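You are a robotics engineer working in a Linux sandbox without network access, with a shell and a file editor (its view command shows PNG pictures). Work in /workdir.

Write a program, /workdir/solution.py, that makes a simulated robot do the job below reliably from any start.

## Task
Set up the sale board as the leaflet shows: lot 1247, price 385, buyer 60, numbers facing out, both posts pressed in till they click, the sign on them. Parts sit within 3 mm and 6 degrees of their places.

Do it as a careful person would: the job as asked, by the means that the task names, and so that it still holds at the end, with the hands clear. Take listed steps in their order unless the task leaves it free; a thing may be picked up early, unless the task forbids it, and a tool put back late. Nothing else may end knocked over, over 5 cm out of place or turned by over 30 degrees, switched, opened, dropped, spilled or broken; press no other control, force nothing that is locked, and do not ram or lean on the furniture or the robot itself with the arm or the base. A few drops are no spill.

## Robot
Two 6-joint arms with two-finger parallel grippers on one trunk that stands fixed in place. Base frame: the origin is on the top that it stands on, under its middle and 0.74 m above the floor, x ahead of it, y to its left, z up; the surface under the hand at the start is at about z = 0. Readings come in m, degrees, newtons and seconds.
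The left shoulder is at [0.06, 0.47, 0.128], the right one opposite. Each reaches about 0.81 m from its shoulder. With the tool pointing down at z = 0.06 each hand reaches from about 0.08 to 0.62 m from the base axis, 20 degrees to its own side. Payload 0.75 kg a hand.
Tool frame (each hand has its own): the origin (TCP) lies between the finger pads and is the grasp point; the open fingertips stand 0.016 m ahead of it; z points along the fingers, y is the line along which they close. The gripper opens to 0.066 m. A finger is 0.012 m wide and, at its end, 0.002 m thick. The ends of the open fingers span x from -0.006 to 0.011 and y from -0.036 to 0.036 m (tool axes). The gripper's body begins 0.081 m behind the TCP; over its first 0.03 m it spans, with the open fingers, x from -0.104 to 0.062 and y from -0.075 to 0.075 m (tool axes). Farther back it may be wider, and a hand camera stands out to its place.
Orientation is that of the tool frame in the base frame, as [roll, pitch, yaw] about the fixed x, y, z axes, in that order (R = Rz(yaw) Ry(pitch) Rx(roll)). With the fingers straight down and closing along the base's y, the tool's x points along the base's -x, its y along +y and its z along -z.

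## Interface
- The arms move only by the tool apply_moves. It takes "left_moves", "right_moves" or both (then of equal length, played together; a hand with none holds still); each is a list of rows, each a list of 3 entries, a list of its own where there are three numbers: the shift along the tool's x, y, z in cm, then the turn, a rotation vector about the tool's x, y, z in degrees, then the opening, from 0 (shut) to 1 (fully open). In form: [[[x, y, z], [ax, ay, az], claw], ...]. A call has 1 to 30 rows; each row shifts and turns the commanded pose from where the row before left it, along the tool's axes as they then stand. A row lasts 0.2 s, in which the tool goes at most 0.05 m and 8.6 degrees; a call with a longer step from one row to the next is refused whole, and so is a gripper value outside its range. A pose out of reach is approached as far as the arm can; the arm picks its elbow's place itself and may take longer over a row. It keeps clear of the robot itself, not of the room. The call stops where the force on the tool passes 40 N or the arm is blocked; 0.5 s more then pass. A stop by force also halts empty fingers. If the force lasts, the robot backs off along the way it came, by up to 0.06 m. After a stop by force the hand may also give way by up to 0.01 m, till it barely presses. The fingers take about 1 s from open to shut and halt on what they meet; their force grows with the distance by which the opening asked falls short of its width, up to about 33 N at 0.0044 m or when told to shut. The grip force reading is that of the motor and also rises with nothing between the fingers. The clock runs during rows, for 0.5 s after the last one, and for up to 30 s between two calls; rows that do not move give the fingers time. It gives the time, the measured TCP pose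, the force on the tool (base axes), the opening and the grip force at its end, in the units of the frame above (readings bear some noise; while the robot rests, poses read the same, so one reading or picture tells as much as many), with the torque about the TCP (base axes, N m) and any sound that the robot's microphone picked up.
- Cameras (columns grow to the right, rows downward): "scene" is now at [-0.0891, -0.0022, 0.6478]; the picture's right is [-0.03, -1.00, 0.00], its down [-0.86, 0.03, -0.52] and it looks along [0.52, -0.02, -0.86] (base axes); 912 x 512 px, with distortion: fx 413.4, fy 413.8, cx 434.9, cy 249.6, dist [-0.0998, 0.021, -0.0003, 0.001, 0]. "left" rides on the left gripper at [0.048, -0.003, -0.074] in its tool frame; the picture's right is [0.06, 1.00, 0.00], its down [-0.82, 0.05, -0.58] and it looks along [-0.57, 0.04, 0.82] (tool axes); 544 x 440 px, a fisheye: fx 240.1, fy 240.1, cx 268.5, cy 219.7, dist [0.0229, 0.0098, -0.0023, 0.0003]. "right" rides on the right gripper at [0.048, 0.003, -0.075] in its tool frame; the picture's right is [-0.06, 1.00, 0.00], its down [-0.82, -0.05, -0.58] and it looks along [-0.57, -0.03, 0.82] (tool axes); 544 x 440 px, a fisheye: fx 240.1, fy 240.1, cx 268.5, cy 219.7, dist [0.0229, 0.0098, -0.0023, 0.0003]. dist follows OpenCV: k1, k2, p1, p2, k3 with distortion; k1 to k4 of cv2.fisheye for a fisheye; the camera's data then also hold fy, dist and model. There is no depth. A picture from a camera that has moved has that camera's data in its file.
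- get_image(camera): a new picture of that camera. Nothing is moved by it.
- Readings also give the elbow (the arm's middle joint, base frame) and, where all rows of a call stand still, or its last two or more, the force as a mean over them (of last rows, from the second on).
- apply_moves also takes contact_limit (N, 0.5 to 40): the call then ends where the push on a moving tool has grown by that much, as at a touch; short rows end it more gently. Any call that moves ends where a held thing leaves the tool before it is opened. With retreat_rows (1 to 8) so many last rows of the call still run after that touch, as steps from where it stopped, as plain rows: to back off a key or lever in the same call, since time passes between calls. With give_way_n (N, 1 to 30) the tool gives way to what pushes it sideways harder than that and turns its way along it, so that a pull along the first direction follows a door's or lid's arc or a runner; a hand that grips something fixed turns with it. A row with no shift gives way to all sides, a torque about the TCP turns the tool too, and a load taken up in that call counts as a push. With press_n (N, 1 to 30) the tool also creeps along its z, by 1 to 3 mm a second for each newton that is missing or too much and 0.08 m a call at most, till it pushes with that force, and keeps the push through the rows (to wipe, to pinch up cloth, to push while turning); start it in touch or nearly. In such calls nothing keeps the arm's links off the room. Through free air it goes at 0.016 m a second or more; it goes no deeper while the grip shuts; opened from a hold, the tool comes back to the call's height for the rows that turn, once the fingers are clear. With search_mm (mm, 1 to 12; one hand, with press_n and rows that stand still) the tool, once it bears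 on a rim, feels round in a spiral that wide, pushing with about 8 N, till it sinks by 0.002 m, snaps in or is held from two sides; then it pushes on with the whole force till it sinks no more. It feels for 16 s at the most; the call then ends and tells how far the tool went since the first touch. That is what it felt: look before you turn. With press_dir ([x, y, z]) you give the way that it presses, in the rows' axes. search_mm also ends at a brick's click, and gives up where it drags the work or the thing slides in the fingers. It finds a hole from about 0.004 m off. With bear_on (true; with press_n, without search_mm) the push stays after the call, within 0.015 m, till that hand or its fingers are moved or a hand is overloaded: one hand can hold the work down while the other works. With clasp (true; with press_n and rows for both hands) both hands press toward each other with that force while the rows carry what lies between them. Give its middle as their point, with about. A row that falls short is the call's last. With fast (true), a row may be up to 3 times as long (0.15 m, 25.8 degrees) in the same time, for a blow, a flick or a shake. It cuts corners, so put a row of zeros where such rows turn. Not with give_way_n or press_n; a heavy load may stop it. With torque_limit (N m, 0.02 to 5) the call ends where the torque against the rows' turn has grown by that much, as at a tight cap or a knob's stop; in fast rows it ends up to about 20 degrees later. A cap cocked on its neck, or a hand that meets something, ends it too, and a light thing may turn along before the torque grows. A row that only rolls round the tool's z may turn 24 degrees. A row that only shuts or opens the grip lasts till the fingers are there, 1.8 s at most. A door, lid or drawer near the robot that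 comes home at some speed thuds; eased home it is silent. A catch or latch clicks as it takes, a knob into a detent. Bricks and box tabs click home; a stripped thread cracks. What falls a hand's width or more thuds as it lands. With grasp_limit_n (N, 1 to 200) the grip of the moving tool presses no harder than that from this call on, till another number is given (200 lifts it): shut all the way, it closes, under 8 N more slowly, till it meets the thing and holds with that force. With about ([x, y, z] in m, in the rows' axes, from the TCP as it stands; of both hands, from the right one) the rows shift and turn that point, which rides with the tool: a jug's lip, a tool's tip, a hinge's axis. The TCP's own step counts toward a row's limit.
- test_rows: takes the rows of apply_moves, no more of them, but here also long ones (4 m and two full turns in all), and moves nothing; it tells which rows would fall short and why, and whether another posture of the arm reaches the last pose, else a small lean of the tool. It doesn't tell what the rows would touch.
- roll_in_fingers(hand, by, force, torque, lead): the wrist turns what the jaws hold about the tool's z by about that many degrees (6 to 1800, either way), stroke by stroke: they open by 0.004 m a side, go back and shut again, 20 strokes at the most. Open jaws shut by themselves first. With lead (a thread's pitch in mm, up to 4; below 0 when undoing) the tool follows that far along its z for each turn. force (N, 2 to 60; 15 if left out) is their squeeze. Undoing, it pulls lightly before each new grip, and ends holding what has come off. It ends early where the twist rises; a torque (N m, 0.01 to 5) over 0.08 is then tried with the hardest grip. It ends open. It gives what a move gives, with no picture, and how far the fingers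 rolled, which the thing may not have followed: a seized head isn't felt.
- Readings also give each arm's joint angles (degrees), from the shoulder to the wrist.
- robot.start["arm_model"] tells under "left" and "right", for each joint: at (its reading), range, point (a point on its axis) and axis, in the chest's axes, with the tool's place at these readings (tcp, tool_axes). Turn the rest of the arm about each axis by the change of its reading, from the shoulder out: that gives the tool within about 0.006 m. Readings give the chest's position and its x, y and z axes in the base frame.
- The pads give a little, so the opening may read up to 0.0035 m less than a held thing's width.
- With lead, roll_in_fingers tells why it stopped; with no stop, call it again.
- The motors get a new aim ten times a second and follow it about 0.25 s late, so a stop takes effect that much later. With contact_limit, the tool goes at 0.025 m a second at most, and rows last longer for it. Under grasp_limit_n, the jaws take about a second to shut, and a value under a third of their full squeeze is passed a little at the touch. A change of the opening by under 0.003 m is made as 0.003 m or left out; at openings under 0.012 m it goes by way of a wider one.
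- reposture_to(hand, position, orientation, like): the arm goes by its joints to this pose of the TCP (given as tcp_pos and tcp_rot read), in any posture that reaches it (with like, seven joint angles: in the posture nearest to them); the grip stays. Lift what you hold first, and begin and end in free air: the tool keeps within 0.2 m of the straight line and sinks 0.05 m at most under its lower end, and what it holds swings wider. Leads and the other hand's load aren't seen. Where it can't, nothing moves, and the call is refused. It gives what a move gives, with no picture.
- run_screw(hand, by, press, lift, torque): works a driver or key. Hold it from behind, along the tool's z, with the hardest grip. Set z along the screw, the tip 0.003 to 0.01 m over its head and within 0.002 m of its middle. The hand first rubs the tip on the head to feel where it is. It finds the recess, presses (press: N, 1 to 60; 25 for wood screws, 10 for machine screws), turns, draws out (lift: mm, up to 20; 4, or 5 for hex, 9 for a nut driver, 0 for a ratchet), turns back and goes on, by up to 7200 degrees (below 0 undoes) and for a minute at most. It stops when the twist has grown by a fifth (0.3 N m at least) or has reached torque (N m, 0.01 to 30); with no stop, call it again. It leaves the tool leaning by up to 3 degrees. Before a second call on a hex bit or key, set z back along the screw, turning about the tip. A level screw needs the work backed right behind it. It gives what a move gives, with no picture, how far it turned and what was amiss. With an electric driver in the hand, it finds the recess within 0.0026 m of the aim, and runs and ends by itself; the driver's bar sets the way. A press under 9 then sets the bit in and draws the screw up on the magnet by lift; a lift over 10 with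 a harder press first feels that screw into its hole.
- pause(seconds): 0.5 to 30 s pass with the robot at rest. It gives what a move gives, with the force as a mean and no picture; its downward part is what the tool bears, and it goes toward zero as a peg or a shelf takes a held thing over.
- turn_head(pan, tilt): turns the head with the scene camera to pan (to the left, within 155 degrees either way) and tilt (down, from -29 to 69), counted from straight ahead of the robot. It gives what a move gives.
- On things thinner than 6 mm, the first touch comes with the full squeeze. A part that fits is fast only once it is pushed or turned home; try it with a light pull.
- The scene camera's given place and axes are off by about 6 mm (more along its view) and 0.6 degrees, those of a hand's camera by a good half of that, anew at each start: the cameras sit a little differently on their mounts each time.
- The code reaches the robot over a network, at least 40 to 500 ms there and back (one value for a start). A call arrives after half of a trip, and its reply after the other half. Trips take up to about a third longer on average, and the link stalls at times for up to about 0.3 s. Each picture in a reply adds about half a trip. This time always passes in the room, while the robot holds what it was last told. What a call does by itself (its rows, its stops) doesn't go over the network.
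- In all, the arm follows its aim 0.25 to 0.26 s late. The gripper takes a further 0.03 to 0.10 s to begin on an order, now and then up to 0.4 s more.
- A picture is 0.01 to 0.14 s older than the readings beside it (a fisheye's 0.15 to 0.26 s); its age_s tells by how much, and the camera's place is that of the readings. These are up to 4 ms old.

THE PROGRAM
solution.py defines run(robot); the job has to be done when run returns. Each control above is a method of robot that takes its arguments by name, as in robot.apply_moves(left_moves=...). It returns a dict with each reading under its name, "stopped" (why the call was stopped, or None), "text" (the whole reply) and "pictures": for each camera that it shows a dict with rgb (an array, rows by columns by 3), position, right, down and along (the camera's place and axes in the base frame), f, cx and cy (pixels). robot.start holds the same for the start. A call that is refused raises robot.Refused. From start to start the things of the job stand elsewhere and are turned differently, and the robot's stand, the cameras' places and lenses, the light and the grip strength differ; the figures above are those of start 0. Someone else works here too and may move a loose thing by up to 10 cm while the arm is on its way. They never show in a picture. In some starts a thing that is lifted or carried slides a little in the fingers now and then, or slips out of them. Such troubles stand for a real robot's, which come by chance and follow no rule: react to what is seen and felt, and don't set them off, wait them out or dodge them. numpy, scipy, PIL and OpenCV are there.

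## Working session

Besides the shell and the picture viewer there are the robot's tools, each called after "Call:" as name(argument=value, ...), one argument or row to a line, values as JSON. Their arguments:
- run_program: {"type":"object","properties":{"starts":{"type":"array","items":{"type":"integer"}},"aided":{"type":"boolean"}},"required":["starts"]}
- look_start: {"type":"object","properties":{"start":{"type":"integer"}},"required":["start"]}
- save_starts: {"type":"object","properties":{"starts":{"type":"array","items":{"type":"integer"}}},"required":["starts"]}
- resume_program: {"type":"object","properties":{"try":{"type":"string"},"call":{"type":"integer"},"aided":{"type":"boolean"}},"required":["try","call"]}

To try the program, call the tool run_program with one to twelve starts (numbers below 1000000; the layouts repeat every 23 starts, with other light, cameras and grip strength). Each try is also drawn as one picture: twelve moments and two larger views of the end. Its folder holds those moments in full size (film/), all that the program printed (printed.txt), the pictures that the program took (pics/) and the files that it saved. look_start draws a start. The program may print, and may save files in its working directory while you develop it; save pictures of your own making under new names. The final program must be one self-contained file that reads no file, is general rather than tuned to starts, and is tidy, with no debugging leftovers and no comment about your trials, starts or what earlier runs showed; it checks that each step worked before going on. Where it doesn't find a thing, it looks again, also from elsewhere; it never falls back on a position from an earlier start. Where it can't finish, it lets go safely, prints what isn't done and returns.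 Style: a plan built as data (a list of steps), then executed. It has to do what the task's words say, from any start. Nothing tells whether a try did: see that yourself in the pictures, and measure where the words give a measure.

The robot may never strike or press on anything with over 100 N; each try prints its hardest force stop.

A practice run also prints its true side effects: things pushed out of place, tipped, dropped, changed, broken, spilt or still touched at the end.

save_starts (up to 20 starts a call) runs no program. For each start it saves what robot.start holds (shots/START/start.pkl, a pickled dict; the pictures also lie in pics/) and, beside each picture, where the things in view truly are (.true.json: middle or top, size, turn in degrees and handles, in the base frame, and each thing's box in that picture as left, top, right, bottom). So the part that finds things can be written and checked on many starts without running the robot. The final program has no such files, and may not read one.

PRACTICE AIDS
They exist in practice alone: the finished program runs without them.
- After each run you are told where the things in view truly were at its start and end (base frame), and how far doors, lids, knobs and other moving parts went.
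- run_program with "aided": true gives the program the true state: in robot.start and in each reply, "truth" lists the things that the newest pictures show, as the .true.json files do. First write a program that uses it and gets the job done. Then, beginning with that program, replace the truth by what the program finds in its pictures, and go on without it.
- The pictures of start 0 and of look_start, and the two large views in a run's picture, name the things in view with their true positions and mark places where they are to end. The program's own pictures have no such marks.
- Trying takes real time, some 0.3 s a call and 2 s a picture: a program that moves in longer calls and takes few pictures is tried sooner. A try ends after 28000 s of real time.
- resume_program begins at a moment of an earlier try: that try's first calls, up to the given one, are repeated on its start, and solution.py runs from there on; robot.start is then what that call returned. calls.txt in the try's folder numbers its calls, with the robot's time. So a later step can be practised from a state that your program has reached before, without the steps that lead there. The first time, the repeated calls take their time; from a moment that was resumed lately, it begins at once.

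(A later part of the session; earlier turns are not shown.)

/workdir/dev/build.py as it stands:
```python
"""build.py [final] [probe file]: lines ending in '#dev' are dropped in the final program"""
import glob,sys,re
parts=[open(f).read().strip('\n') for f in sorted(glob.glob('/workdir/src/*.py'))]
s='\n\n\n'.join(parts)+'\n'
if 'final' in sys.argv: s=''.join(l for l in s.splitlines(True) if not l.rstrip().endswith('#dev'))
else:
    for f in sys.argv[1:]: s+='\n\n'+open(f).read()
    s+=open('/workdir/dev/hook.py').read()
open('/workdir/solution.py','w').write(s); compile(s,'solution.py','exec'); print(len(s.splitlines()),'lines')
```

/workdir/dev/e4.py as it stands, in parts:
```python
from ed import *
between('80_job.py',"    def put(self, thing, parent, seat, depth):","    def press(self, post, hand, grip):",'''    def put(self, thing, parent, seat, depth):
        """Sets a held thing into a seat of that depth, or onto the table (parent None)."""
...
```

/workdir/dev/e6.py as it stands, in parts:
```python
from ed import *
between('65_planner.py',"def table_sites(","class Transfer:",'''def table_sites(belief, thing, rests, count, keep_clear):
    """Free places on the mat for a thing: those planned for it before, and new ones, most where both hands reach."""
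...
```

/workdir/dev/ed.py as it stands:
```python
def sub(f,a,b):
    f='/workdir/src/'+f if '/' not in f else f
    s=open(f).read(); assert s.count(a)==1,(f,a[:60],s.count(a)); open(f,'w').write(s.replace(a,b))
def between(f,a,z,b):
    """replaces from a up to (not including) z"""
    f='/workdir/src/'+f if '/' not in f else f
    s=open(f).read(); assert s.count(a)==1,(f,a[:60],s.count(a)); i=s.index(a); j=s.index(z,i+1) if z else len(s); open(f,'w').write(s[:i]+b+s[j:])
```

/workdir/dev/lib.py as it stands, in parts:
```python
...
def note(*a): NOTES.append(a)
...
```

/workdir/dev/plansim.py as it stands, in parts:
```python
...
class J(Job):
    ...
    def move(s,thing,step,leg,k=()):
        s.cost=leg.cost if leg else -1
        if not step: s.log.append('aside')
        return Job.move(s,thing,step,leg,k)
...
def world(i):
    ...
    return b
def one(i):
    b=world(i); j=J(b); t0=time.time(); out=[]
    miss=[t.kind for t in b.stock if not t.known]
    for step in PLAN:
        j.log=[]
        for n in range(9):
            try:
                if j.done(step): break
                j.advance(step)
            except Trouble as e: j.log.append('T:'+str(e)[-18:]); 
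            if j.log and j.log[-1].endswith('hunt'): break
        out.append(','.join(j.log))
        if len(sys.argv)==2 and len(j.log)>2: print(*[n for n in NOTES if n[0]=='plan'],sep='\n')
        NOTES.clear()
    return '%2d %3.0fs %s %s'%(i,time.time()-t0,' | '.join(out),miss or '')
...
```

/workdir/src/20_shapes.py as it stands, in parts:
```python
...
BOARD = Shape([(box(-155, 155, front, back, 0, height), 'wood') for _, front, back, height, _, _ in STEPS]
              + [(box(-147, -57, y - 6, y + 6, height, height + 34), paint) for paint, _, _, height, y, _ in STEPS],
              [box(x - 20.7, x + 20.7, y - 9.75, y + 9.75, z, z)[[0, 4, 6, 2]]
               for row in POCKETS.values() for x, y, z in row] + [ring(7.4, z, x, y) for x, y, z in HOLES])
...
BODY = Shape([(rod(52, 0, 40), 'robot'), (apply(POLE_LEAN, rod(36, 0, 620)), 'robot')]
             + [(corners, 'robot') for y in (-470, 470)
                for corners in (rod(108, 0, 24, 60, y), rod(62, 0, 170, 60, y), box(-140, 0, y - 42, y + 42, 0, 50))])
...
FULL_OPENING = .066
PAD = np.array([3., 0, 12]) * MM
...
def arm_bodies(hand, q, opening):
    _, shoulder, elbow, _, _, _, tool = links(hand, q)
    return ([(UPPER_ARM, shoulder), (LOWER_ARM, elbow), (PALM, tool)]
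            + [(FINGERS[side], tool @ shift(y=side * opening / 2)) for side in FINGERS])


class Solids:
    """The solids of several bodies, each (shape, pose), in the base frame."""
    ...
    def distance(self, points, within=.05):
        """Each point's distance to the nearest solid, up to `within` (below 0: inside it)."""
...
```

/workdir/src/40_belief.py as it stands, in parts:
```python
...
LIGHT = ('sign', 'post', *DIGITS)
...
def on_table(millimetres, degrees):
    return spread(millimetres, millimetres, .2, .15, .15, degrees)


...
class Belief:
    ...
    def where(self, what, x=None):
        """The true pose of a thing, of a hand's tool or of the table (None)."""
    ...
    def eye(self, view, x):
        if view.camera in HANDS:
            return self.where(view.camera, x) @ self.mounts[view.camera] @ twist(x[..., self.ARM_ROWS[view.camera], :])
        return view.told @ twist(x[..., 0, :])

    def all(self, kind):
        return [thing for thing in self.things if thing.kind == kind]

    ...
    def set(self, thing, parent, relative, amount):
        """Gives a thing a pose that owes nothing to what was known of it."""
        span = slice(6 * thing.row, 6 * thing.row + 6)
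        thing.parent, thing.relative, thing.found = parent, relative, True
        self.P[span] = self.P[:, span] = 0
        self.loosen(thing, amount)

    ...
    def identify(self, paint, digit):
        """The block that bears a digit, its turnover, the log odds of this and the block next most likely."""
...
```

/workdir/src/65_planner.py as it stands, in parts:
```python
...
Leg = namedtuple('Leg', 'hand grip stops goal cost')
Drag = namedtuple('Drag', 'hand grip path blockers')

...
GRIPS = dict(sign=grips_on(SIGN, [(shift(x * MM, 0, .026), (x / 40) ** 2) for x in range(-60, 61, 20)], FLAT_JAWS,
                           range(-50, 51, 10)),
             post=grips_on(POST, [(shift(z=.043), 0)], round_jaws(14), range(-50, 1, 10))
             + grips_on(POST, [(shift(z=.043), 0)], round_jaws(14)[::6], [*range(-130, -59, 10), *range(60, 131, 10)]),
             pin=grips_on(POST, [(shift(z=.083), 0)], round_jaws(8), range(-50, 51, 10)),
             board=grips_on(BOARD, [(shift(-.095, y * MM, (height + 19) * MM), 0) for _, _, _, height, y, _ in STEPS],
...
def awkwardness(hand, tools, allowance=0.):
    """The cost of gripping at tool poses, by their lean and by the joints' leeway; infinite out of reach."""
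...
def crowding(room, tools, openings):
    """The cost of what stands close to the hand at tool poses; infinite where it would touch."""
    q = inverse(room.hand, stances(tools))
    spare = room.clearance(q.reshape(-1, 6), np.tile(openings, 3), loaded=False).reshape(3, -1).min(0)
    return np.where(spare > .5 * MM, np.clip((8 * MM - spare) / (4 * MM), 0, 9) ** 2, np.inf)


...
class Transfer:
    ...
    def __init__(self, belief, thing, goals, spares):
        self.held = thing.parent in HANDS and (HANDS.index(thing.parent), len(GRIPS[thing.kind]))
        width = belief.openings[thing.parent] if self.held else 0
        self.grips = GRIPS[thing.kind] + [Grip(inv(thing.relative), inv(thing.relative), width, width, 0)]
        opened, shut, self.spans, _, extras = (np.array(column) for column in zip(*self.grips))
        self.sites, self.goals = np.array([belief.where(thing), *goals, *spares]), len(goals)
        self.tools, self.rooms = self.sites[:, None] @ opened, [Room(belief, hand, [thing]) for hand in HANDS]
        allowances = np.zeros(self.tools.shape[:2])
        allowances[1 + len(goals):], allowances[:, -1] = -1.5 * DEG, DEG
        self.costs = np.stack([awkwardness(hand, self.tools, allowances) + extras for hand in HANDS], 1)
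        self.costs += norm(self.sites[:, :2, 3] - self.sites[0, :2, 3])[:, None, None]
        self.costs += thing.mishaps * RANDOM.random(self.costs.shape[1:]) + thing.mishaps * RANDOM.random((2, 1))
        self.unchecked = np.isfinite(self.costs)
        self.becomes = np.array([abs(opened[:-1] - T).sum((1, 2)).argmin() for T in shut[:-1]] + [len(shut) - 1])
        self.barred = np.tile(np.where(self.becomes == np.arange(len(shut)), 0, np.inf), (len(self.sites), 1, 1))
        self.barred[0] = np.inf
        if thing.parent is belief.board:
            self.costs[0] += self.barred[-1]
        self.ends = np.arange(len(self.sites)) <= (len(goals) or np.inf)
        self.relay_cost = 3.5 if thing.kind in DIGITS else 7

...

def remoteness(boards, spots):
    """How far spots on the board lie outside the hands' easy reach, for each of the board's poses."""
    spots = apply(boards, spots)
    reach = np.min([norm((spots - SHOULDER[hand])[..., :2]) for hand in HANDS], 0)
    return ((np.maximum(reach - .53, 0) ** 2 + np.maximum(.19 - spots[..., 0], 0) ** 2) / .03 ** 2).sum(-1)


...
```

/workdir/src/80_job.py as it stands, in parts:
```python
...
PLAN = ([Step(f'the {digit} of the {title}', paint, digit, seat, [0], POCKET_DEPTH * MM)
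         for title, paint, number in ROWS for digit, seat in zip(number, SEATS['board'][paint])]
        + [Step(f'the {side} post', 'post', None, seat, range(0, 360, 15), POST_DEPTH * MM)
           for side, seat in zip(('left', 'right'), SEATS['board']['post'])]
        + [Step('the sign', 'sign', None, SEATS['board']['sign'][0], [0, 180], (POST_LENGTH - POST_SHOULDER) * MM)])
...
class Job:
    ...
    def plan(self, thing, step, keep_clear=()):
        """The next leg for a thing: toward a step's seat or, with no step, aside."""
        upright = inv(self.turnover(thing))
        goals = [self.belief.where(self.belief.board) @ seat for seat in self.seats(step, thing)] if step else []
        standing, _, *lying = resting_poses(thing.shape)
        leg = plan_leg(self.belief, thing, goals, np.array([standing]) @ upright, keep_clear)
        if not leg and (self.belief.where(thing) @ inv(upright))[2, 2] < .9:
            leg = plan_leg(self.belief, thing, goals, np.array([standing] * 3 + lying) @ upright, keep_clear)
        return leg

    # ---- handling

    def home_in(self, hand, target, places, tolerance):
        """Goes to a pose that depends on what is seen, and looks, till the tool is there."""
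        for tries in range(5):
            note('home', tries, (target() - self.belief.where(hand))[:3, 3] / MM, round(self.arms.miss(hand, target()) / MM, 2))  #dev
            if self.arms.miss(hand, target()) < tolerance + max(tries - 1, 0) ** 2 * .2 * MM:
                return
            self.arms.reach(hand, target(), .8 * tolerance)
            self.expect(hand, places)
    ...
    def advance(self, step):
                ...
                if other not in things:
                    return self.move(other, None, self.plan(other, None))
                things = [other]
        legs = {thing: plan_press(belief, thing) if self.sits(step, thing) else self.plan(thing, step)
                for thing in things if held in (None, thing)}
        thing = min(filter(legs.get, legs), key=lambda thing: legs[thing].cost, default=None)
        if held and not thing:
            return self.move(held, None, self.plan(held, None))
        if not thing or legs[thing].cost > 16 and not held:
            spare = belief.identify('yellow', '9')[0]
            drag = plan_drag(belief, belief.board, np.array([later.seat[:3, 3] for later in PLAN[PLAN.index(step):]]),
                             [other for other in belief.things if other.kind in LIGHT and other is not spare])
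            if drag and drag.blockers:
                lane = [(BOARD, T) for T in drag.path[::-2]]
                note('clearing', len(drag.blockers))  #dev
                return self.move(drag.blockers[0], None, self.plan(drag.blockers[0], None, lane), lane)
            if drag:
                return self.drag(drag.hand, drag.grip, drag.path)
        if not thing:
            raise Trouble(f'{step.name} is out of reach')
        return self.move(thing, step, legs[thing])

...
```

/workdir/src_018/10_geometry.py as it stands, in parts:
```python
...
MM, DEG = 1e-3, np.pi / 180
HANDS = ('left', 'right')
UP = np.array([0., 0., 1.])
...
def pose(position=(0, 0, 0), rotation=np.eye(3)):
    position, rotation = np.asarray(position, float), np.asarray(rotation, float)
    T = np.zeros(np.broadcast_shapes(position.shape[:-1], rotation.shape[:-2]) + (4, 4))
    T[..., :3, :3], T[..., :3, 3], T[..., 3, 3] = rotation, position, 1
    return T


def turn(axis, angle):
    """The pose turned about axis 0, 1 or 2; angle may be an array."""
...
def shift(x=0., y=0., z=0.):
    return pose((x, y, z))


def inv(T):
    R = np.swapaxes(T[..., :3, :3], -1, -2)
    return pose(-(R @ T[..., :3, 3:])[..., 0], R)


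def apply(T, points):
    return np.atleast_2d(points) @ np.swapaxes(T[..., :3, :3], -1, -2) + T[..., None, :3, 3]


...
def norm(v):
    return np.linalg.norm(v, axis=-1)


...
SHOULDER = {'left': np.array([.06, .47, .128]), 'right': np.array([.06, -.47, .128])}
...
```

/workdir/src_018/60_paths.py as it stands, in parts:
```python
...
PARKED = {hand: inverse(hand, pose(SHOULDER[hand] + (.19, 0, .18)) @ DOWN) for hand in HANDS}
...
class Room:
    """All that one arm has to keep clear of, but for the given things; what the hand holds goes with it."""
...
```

```bash
cd /workdir/dev && cat > e7.py <<'E'
from ed import *
between('65_planner.py',"def remoteness(",None,'''def remoteness(boards, spots, hands):
    """How far spots on the board lie outside the easy reach of those hands, for each of the board's poses."""
    spots = apply(boards, spots)
    reach = np.min([norm(spots + .285 * UP - SHOULDER[hand]) for hand in hands], 0)
    return ((np.maximum(reach - .58, 0) ** 2 + np.maximum(.19 - spots[..., 0], 0) ** 2) / .03 ** 2).sum(-1)


def plan_drags(belief, spots, movable):
    """Pulls on the board's labels that bring spots on it within reach: the first of them for either hand, and for
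    each hand. The board trails the hand as on a pivot. Blockers are the movable things that must go first."""
    board = belief.board
    start, centre, gyration = belief.where(board), np.array([0, .026, 0]), .15
    loose = [thing for thing in belief.things if thing is not board and thing.parent is None]
    outlines = [apply(belief.where(thing), thing.shape.outline) for thing in loose] + [np.vstack(BODY.corners)]
    tolls = np.array([4 if thing in movable else np.inf for thing in loose] + [np.inf])
    opened, efforts, pulls = np.array([grip.open for grip in GRIPS['board']]), {}, []
    pivots = apply(opened, PAD)[:, 0] * (1, 1, 0)
    for hand in HANDS:
        efforts[hand] = awkwardness(hand, start @ opened)
        reached = np.isfinite(efforts[hand])
        if reached.any():
            efforts[hand][reached] += crowding(Room(belief, hand), start @ opened[reached], np.full(reached.sum(), .026))

    def gaps(T):
        return np.array([norm(np.maximum(abs(apply(inv(T), points)) - BOARD.high, 0)[:, :2]).min() for points in outlines])

    first_gaps = gaps(start)
    for pivot, heading in itertools.product(np.unique(pivots.round(4), axis=0), np.arange(0, 360, 10) * DEG):
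        path, step, blocked = [start], np.array([np.cos(heading), np.sin(heading), 0]) * .01, np.zeros(len(tolls), bool)
        worst = np.array([efforts[hand] for hand in HANDS]) + np.where(norm(pivots - pivot) < MM, 0, np.inf)
        for _ in range(24):
            lever = path[-1][:3, :3] @ (pivot - centre)
            swing = np.cross(lever, step)[2] / (gyration ** 2 + lever @ lever)
            path = path + [pose(step) @ path[-1] @ pose(pivot) @ turn(2, swing) @ pose(-pivot)]
            blocked = blocked | (gaps(path[-1]) < np.minimum(.012 + .0008 * len(path), first_gaps - MM))
            worst = np.maximum(worst, [awkwardness(hand, path[-1] @ opened) for hand in HANDS])
            cost = tolls[blocked].sum() + .15 * len(path) + worst.min()
            if np.isinf(cost):
                break
            hand, grip = divmod(worst.argmin(), len(opened))
            blockers = [thing for thing, there in zip(loose, blocked) if there]
            pulls.append(Drag(HANDS[hand], GRIPS['board'][grip], path, blockers, cost))
    ends, drags = np.array([start] + [pull.path[-1] for pull in pulls]), {}
    for hands in (HANDS, HANDS[:1], HANDS[1:]) if pulls else ():
        remote = remoteness(ends, spots, HANDS) + 5 * remoteness(ends, spots[:1], hands)
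        best = (remote[1:] + [pull.cost for pull in pulls]).argmin()
        if remote[1 + best] < remote[0] - 2:
            drags[best] = pulls[best]
    return list(drags.values())
''')
sub('65_planner.py',"'hand grip path blockers')","'hand grip path blockers cost')")
between('80_job.py',"        if not thing or legs[thing].cost > 16 and not held:","        if not thing:\n            raise",'''        if not held and (not thing or legs[thing].cost > 18):
            if drag := self.helpful_drag(step, things, legs[thing].cost if thing else np.inf):
                if not drag.blockers:
                    return self.drag(drag.hand, drag.grip, drag.path)
                lane = [(BOARD, T) for T in drag.path[::-2]]
                note('clearing', len(drag.blockers))  #dev
                return self.move(drag.blockers[0], None, self.plan(drag.blockers[0], None, lane), lane)
''')
sub('80_job.py',"    # ---- handling\n",'''    def helpful_drag(self, step, things, cost):
        """A pull on the board that makes a step of that cost cheaper, pull included, or None."""
        belief, board = self.belief, self.belief.board
        spare, start = belief.identify('yellow', '9')[0], board.relative
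        drags = plan_drags(belief, np.array([later.seat[:3, 3] for later in PLAN[PLAN.index(step):]]),
                           [other for other in belief.things if other.kind in LIGHT and other is not spare])
        totals = []
        for drag in drags:
            board.relative = drag.path[-1]
            legs = [self.plan(thing, step) for thing in things]
            totals.append(4 + drag.cost + min(leg.cost if leg else 99 for leg in legs))
        board.relative = start
        note('drags', cost, [(len(d.path), len(d.blockers), round(t, 1)) for d, t in zip(drags, totals)])  #dev
        return drags[np.argmin(totals)] if min(totals, default=np.inf) < cost else None

    # ---- handling
''')
E
python e7.py; python - <<'E'
from ed import *
sub('/workdir/dev/plansim.py',"def one(i):\n    b=world(i);","""def perturb(b,seed):
    R=np.random.default_rng(seed)
    for t in [b.board]*(R.random()<.6)+list(R.choice([t for t in b.things if t.parent is None and t is not b.leaflet and t is not b.board],2)):
        for _ in range(50):
            a=R.uniform(0,7); T=shift(*R.uniform(.04,.1)*np.array([np.cos(a),np.sin(a)]))@t.relative@turn(2,R.normal()*.2); P=apply(T,t.shape.outline)
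            others=[o for o in b.things if o is not t and o.parent is not t]
            if Solids([(o.shape,b.where(o)) for o in others]+[(BODY,np.eye(4))]).distance(P).min()>.015 and min(Solids([(t.shape,T)]).distance(apply(b.where(o),o.shape.outline)).min() for o in others)>.015 and (P>b.mat.min(0))[:,:2].all() and (P<b.mat.max(0))[:,:2].all(): t.relative=T; break
def one(i):
    b=world(i%23)
    if i>=23: perturb(b,i)
    if not b.stock[3].known: b.set(b.stock[3],None,shift(.3,-.4),on_table(1,1))
   """)
E
OMP_NUM_THREADS=1 timeout 570 python plansim.py 2 4 9 12 25 48 27 32 35 50
```

```text
 2  33s l8,l0 | r0 | r0 | l0 | l1 | r17,l2 | l10,l1 | r13,l7 | l3 | r1,P1 | r0,P0 | DRAG19,l0 
 4  16s l4 | aside,l0,aside,l1,aside,l0,aside,l0,aside,l0,DRAG22,r5 | r6,l2 | l6 | l4 | r1 | l8,r2 | r2 | l8,r1 | r1,P0 | r3,P1 | l0 
 9  55s l5,l0 | r9,T:or the white block,l6,l2 | aside,r2,aside,r1,DRAG17,r5 | r7,r6,l5 | r1 | r10,r2 | l3 | r2 | l8,r1 | r2,P0 | r9,l1,P0 | l0 
12  68s l1 | r0 | r2 | l10,r4 | l9,T:r the yellow block,aside,l10,T:r the yellow block,aside,r6 | r2 | l14,r6 | r3 | l13,r8,r2 | r0,P0 | r10,P0 | l0 
25   8s l7,l1 | r2 | r1 | l0 | l2 | r8,l1 | l9,l1 | r8,l2 | l1 | r4,P2 | r0,P0 | l8 
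48  15s l7 | r5,l1 | r1 | l0 | l2 | r6,l2 | l16,l2 | r8,l2 | l3 | r8,P3 | r0,P0 | l6 
27  13s l4 | aside,l0,aside,l1,aside,l0,aside,l0,DRAG22,r5 | r6,l2 | l6,l3 | l3 | r1 | l8,r2 | r2 | l10,r1 | r1,P0 | r3,P1 | l0 
32 103s l8,l4 | aside,r0,DRAG19,DRAG3,r14,r2 | r5 | aside,T:or the white block,aside,T:or the white block,aside,T:or the white block,aside,T:or the white block,aside,T:or the white block,aside,T:or the white block,aside,T:or the white block,aside,T:or the white block,aside,T:or the white block | l2 | r11,r2 | l11,r3 | r2 | l12,r1 | r1,P0 | r4,P0 | l0 
35   9s l2 | r2 | DRAG19,r1 | l8,l2 | l3 | r2 | l8,r1 | r3 | l11,r1 | r2,P0 | r1,P0 | l0 
50  13s l4 | aside,l0,aside,l3,aside,l0,DRAG22,r5 | r7,l3 | l2 | l7,l3 | r1 | l7,r2 | r2 | l9,r1 | r1,P0 | r3,P1 | l0 
```

```bash
cd /workdir/dev && cat > e8.py <<'E'
from ed import *
sub('65_planner.py',"        self.tools, self.rooms = self.sites[:, None] @ opened, [Room(belief, hand, [thing]) for hand in HANDS]\n",
"""        self.tools = self.sites[:, None] @ opened
        self.rooms = [Room(belief, hand, [thing, other], arm_bodies(other, PARKED[other], FULL_OPENING))
                      for hand, other in (HANDS, HANDS[::-1])]
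""")
sub('80_job.py',"""        drags = plan_drags(belief, np.array([later.seat[:3, 3] for later in PLAN[PLAN.index(step):]]),
                           [other for other in belief.things if other.kind in LIGHT and other is not spare])
""","""        movable = [other for other in belief.things
                   if other.kind in LIGHT and not other.parent and other is not spare and self.plan(other, None)]
        drags = plan_drags(belief, np.array([later.seat[:3, 3] for later in PLAN[PLAN.index(step):]]), movable)
""")
E
python e8.py; OMP_NUM_THREADS=1 timeout 590 python plansim.py 9 12 32 $(seq 23 31) $(seq 33 47) | cut -c1-220
```

```text
 9  21s l5,l1 | r9,l2 | aside,l1,aside,r1,DRAG17,r5 | l1 | r1 | r10,r2 | l3 | r2 | l10,r1 | r2,P0 | r9,l1,P0 | l0 
12  18s l1 | r0 | r2 | l12,r5 | l12,r8,r1 | r2 | l13,r9,r2 | r3 | l11,r6 | r0,P0 | r10,P0 | l0 
32  46s l8,l4 | aside,r0,DRAG19,DRAG3,r14,r2 | r3 | DRAG8,l15,r3 | r8,r1 | r10,r2 | l9,r4 | r2 | l12,r4 | r1,P0 | r4,P0 | l0 
23   4s l7 | r0 | r1 | l6,r1 | r3 | r1 | r6 | r2 | l7,r3 | r1,P0 | r0,P0 | l6 ['yellow']
24   5s l1 | r2 | r1 | r7 | l2 | r2 | l3 | r2 | l2 | r8,l0,P0 | r0,P0 | l3 
25   7s l7,l1 | r2 | r1 | l0 | l2 | r8,l3 | l9,l1 | r8,l2 | l1 | r4,P2 | r0,P0 | l8 
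26   3s l3 | r0 | l8,l0 | l1 | l5 | r6,r2 | l3 | r3 | l2 | r0,P0 | r1,P0 | l1 
27  14s l4 | aside,l0,aside,l1,aside,l0,DRAG22,r5 | r9,l3 | l4 | l5 | r1 | l10,r2 | r2 | l8,r1 | r1,P0 | r3,P1 | l0 
28   7s r4 | r5,r1 | r0 | l3 | l6 | l8,l1 | l2 | l1 | l2 | r8,P3 | r0,P0 | l9,r2 
29   5s l1 | r0 | r0 | l3 | l4 | r1 | l9,r3 | r1 | l12,r4 | r3,P1 | r1,P0 | l1 ['leaflet']
30   4s l2 | r0 | r3 | r5 | l2 | r1 | l6,r2 | r2 | l3 | r4,P0 | r0,P0 | l9,r1 
31  10s l1 | r0 | r0 | l1 | r7,r1 | r2 | l7,l2 | r7 | l4 | r9,l0,P0 | r0,P0 | l0 
33  14s l0 | r1 | r5 | l7,l3 | l12,r8 | r5 | DRAG14,l7,l2 | r2 | l3 | r3,P0 | r8,l0,P0 | l0 
34   4s l6,l1 | r0 | r0 | r10,r1 | r2 | r2 | l6 | r5 | l2 | r0,P0 | r1,P0 | l1 ['yellow']
35  12s l2 | r2 | DRAG19,r1 | l8,l2 | l3 | r2 | l8,r1 | r3 | l9,r2 | r2,P0 | r1,P0 | l0 
36   5s l2 | r1 | r4 | l5,r0 | l6,r2 | r3 | l6,r2 | r1 | l6,r2 | r2,P0 | r0,P0 | l8 ['leaflet', 'yellow']
37   7s l6,r1 | r0 | r0 | l0 | l8,l2 | r6,l1 | l2 | r8,l3 | l2 | r0,P0 | r0,P0 | l10,r2 
38   5s l2 | r0 | r0 | l6,r1 | l8,r1 | r2 | r8 | r5 | l7,r4 | r1,P0 | r1,P0 | l2 
39   7s l2 | r2 | r5 | l2 | l11,l2 | r2 | l2 | r2 | DRAG12,l7 | r0,P0 | r1,P0 | l3 
40   5s l0 | r1 | r0 | l4 | l7,l2 | r1 | l4 | r2 | l3 | r6,P0 | r0,P0 | l1 
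41   7s r2 | r0 | r0 | l5,r1 | l8,r1 | r12,r1 | l6,r2 | r2 | l8,r1 | r3,P0 | r0,P0 | l9,r1 
42   5s l5,r1 | r0 | r0 | l5,r1 | l8,l3 | r2 | l3 | r8,r2 | l2 | r0,P0 | r0,P0 | l8,r0 ['leaflet', 'yellow']
43  10s l0 | r5,r0 | r0 | l3 | l11,r4 | r1 | l11,r6 | r1 | l11,r1 | r1,P0 | r1,P0 | l0 ['yellow']
44   7s l5,r0 | r0 | r1 | l4,r0 | l6,r1 | r8,r1 | l5,r2 | r1 | l6,r2 | r2,P2 | r0,P0 | l9,r1 
45   5s l3 | r0 | r2 | l0 | l7,r2 | r6,l2 | l2 | r8,l3 | l12,l3 | r0,P0 | r1,P0 | l2 ['leaflet']
46   5s l7 | r0 | r0 | l6,r1 | r3 | r1 | l9,r2 | r2 | l7,r3 | r1,P0 | r0,P0 | l6 ['yellow']
47   3s r3 | r0 | r0 | r7 | l2 | r2 | l7,r2 | r2 | l3 | r5,P0 | r0,P0 | l2 
```

```bash
cd /workdir
python dev/build.py && python -m pyflakes solution.py 2>/dev/null | head
```

```text
1993 lines
```

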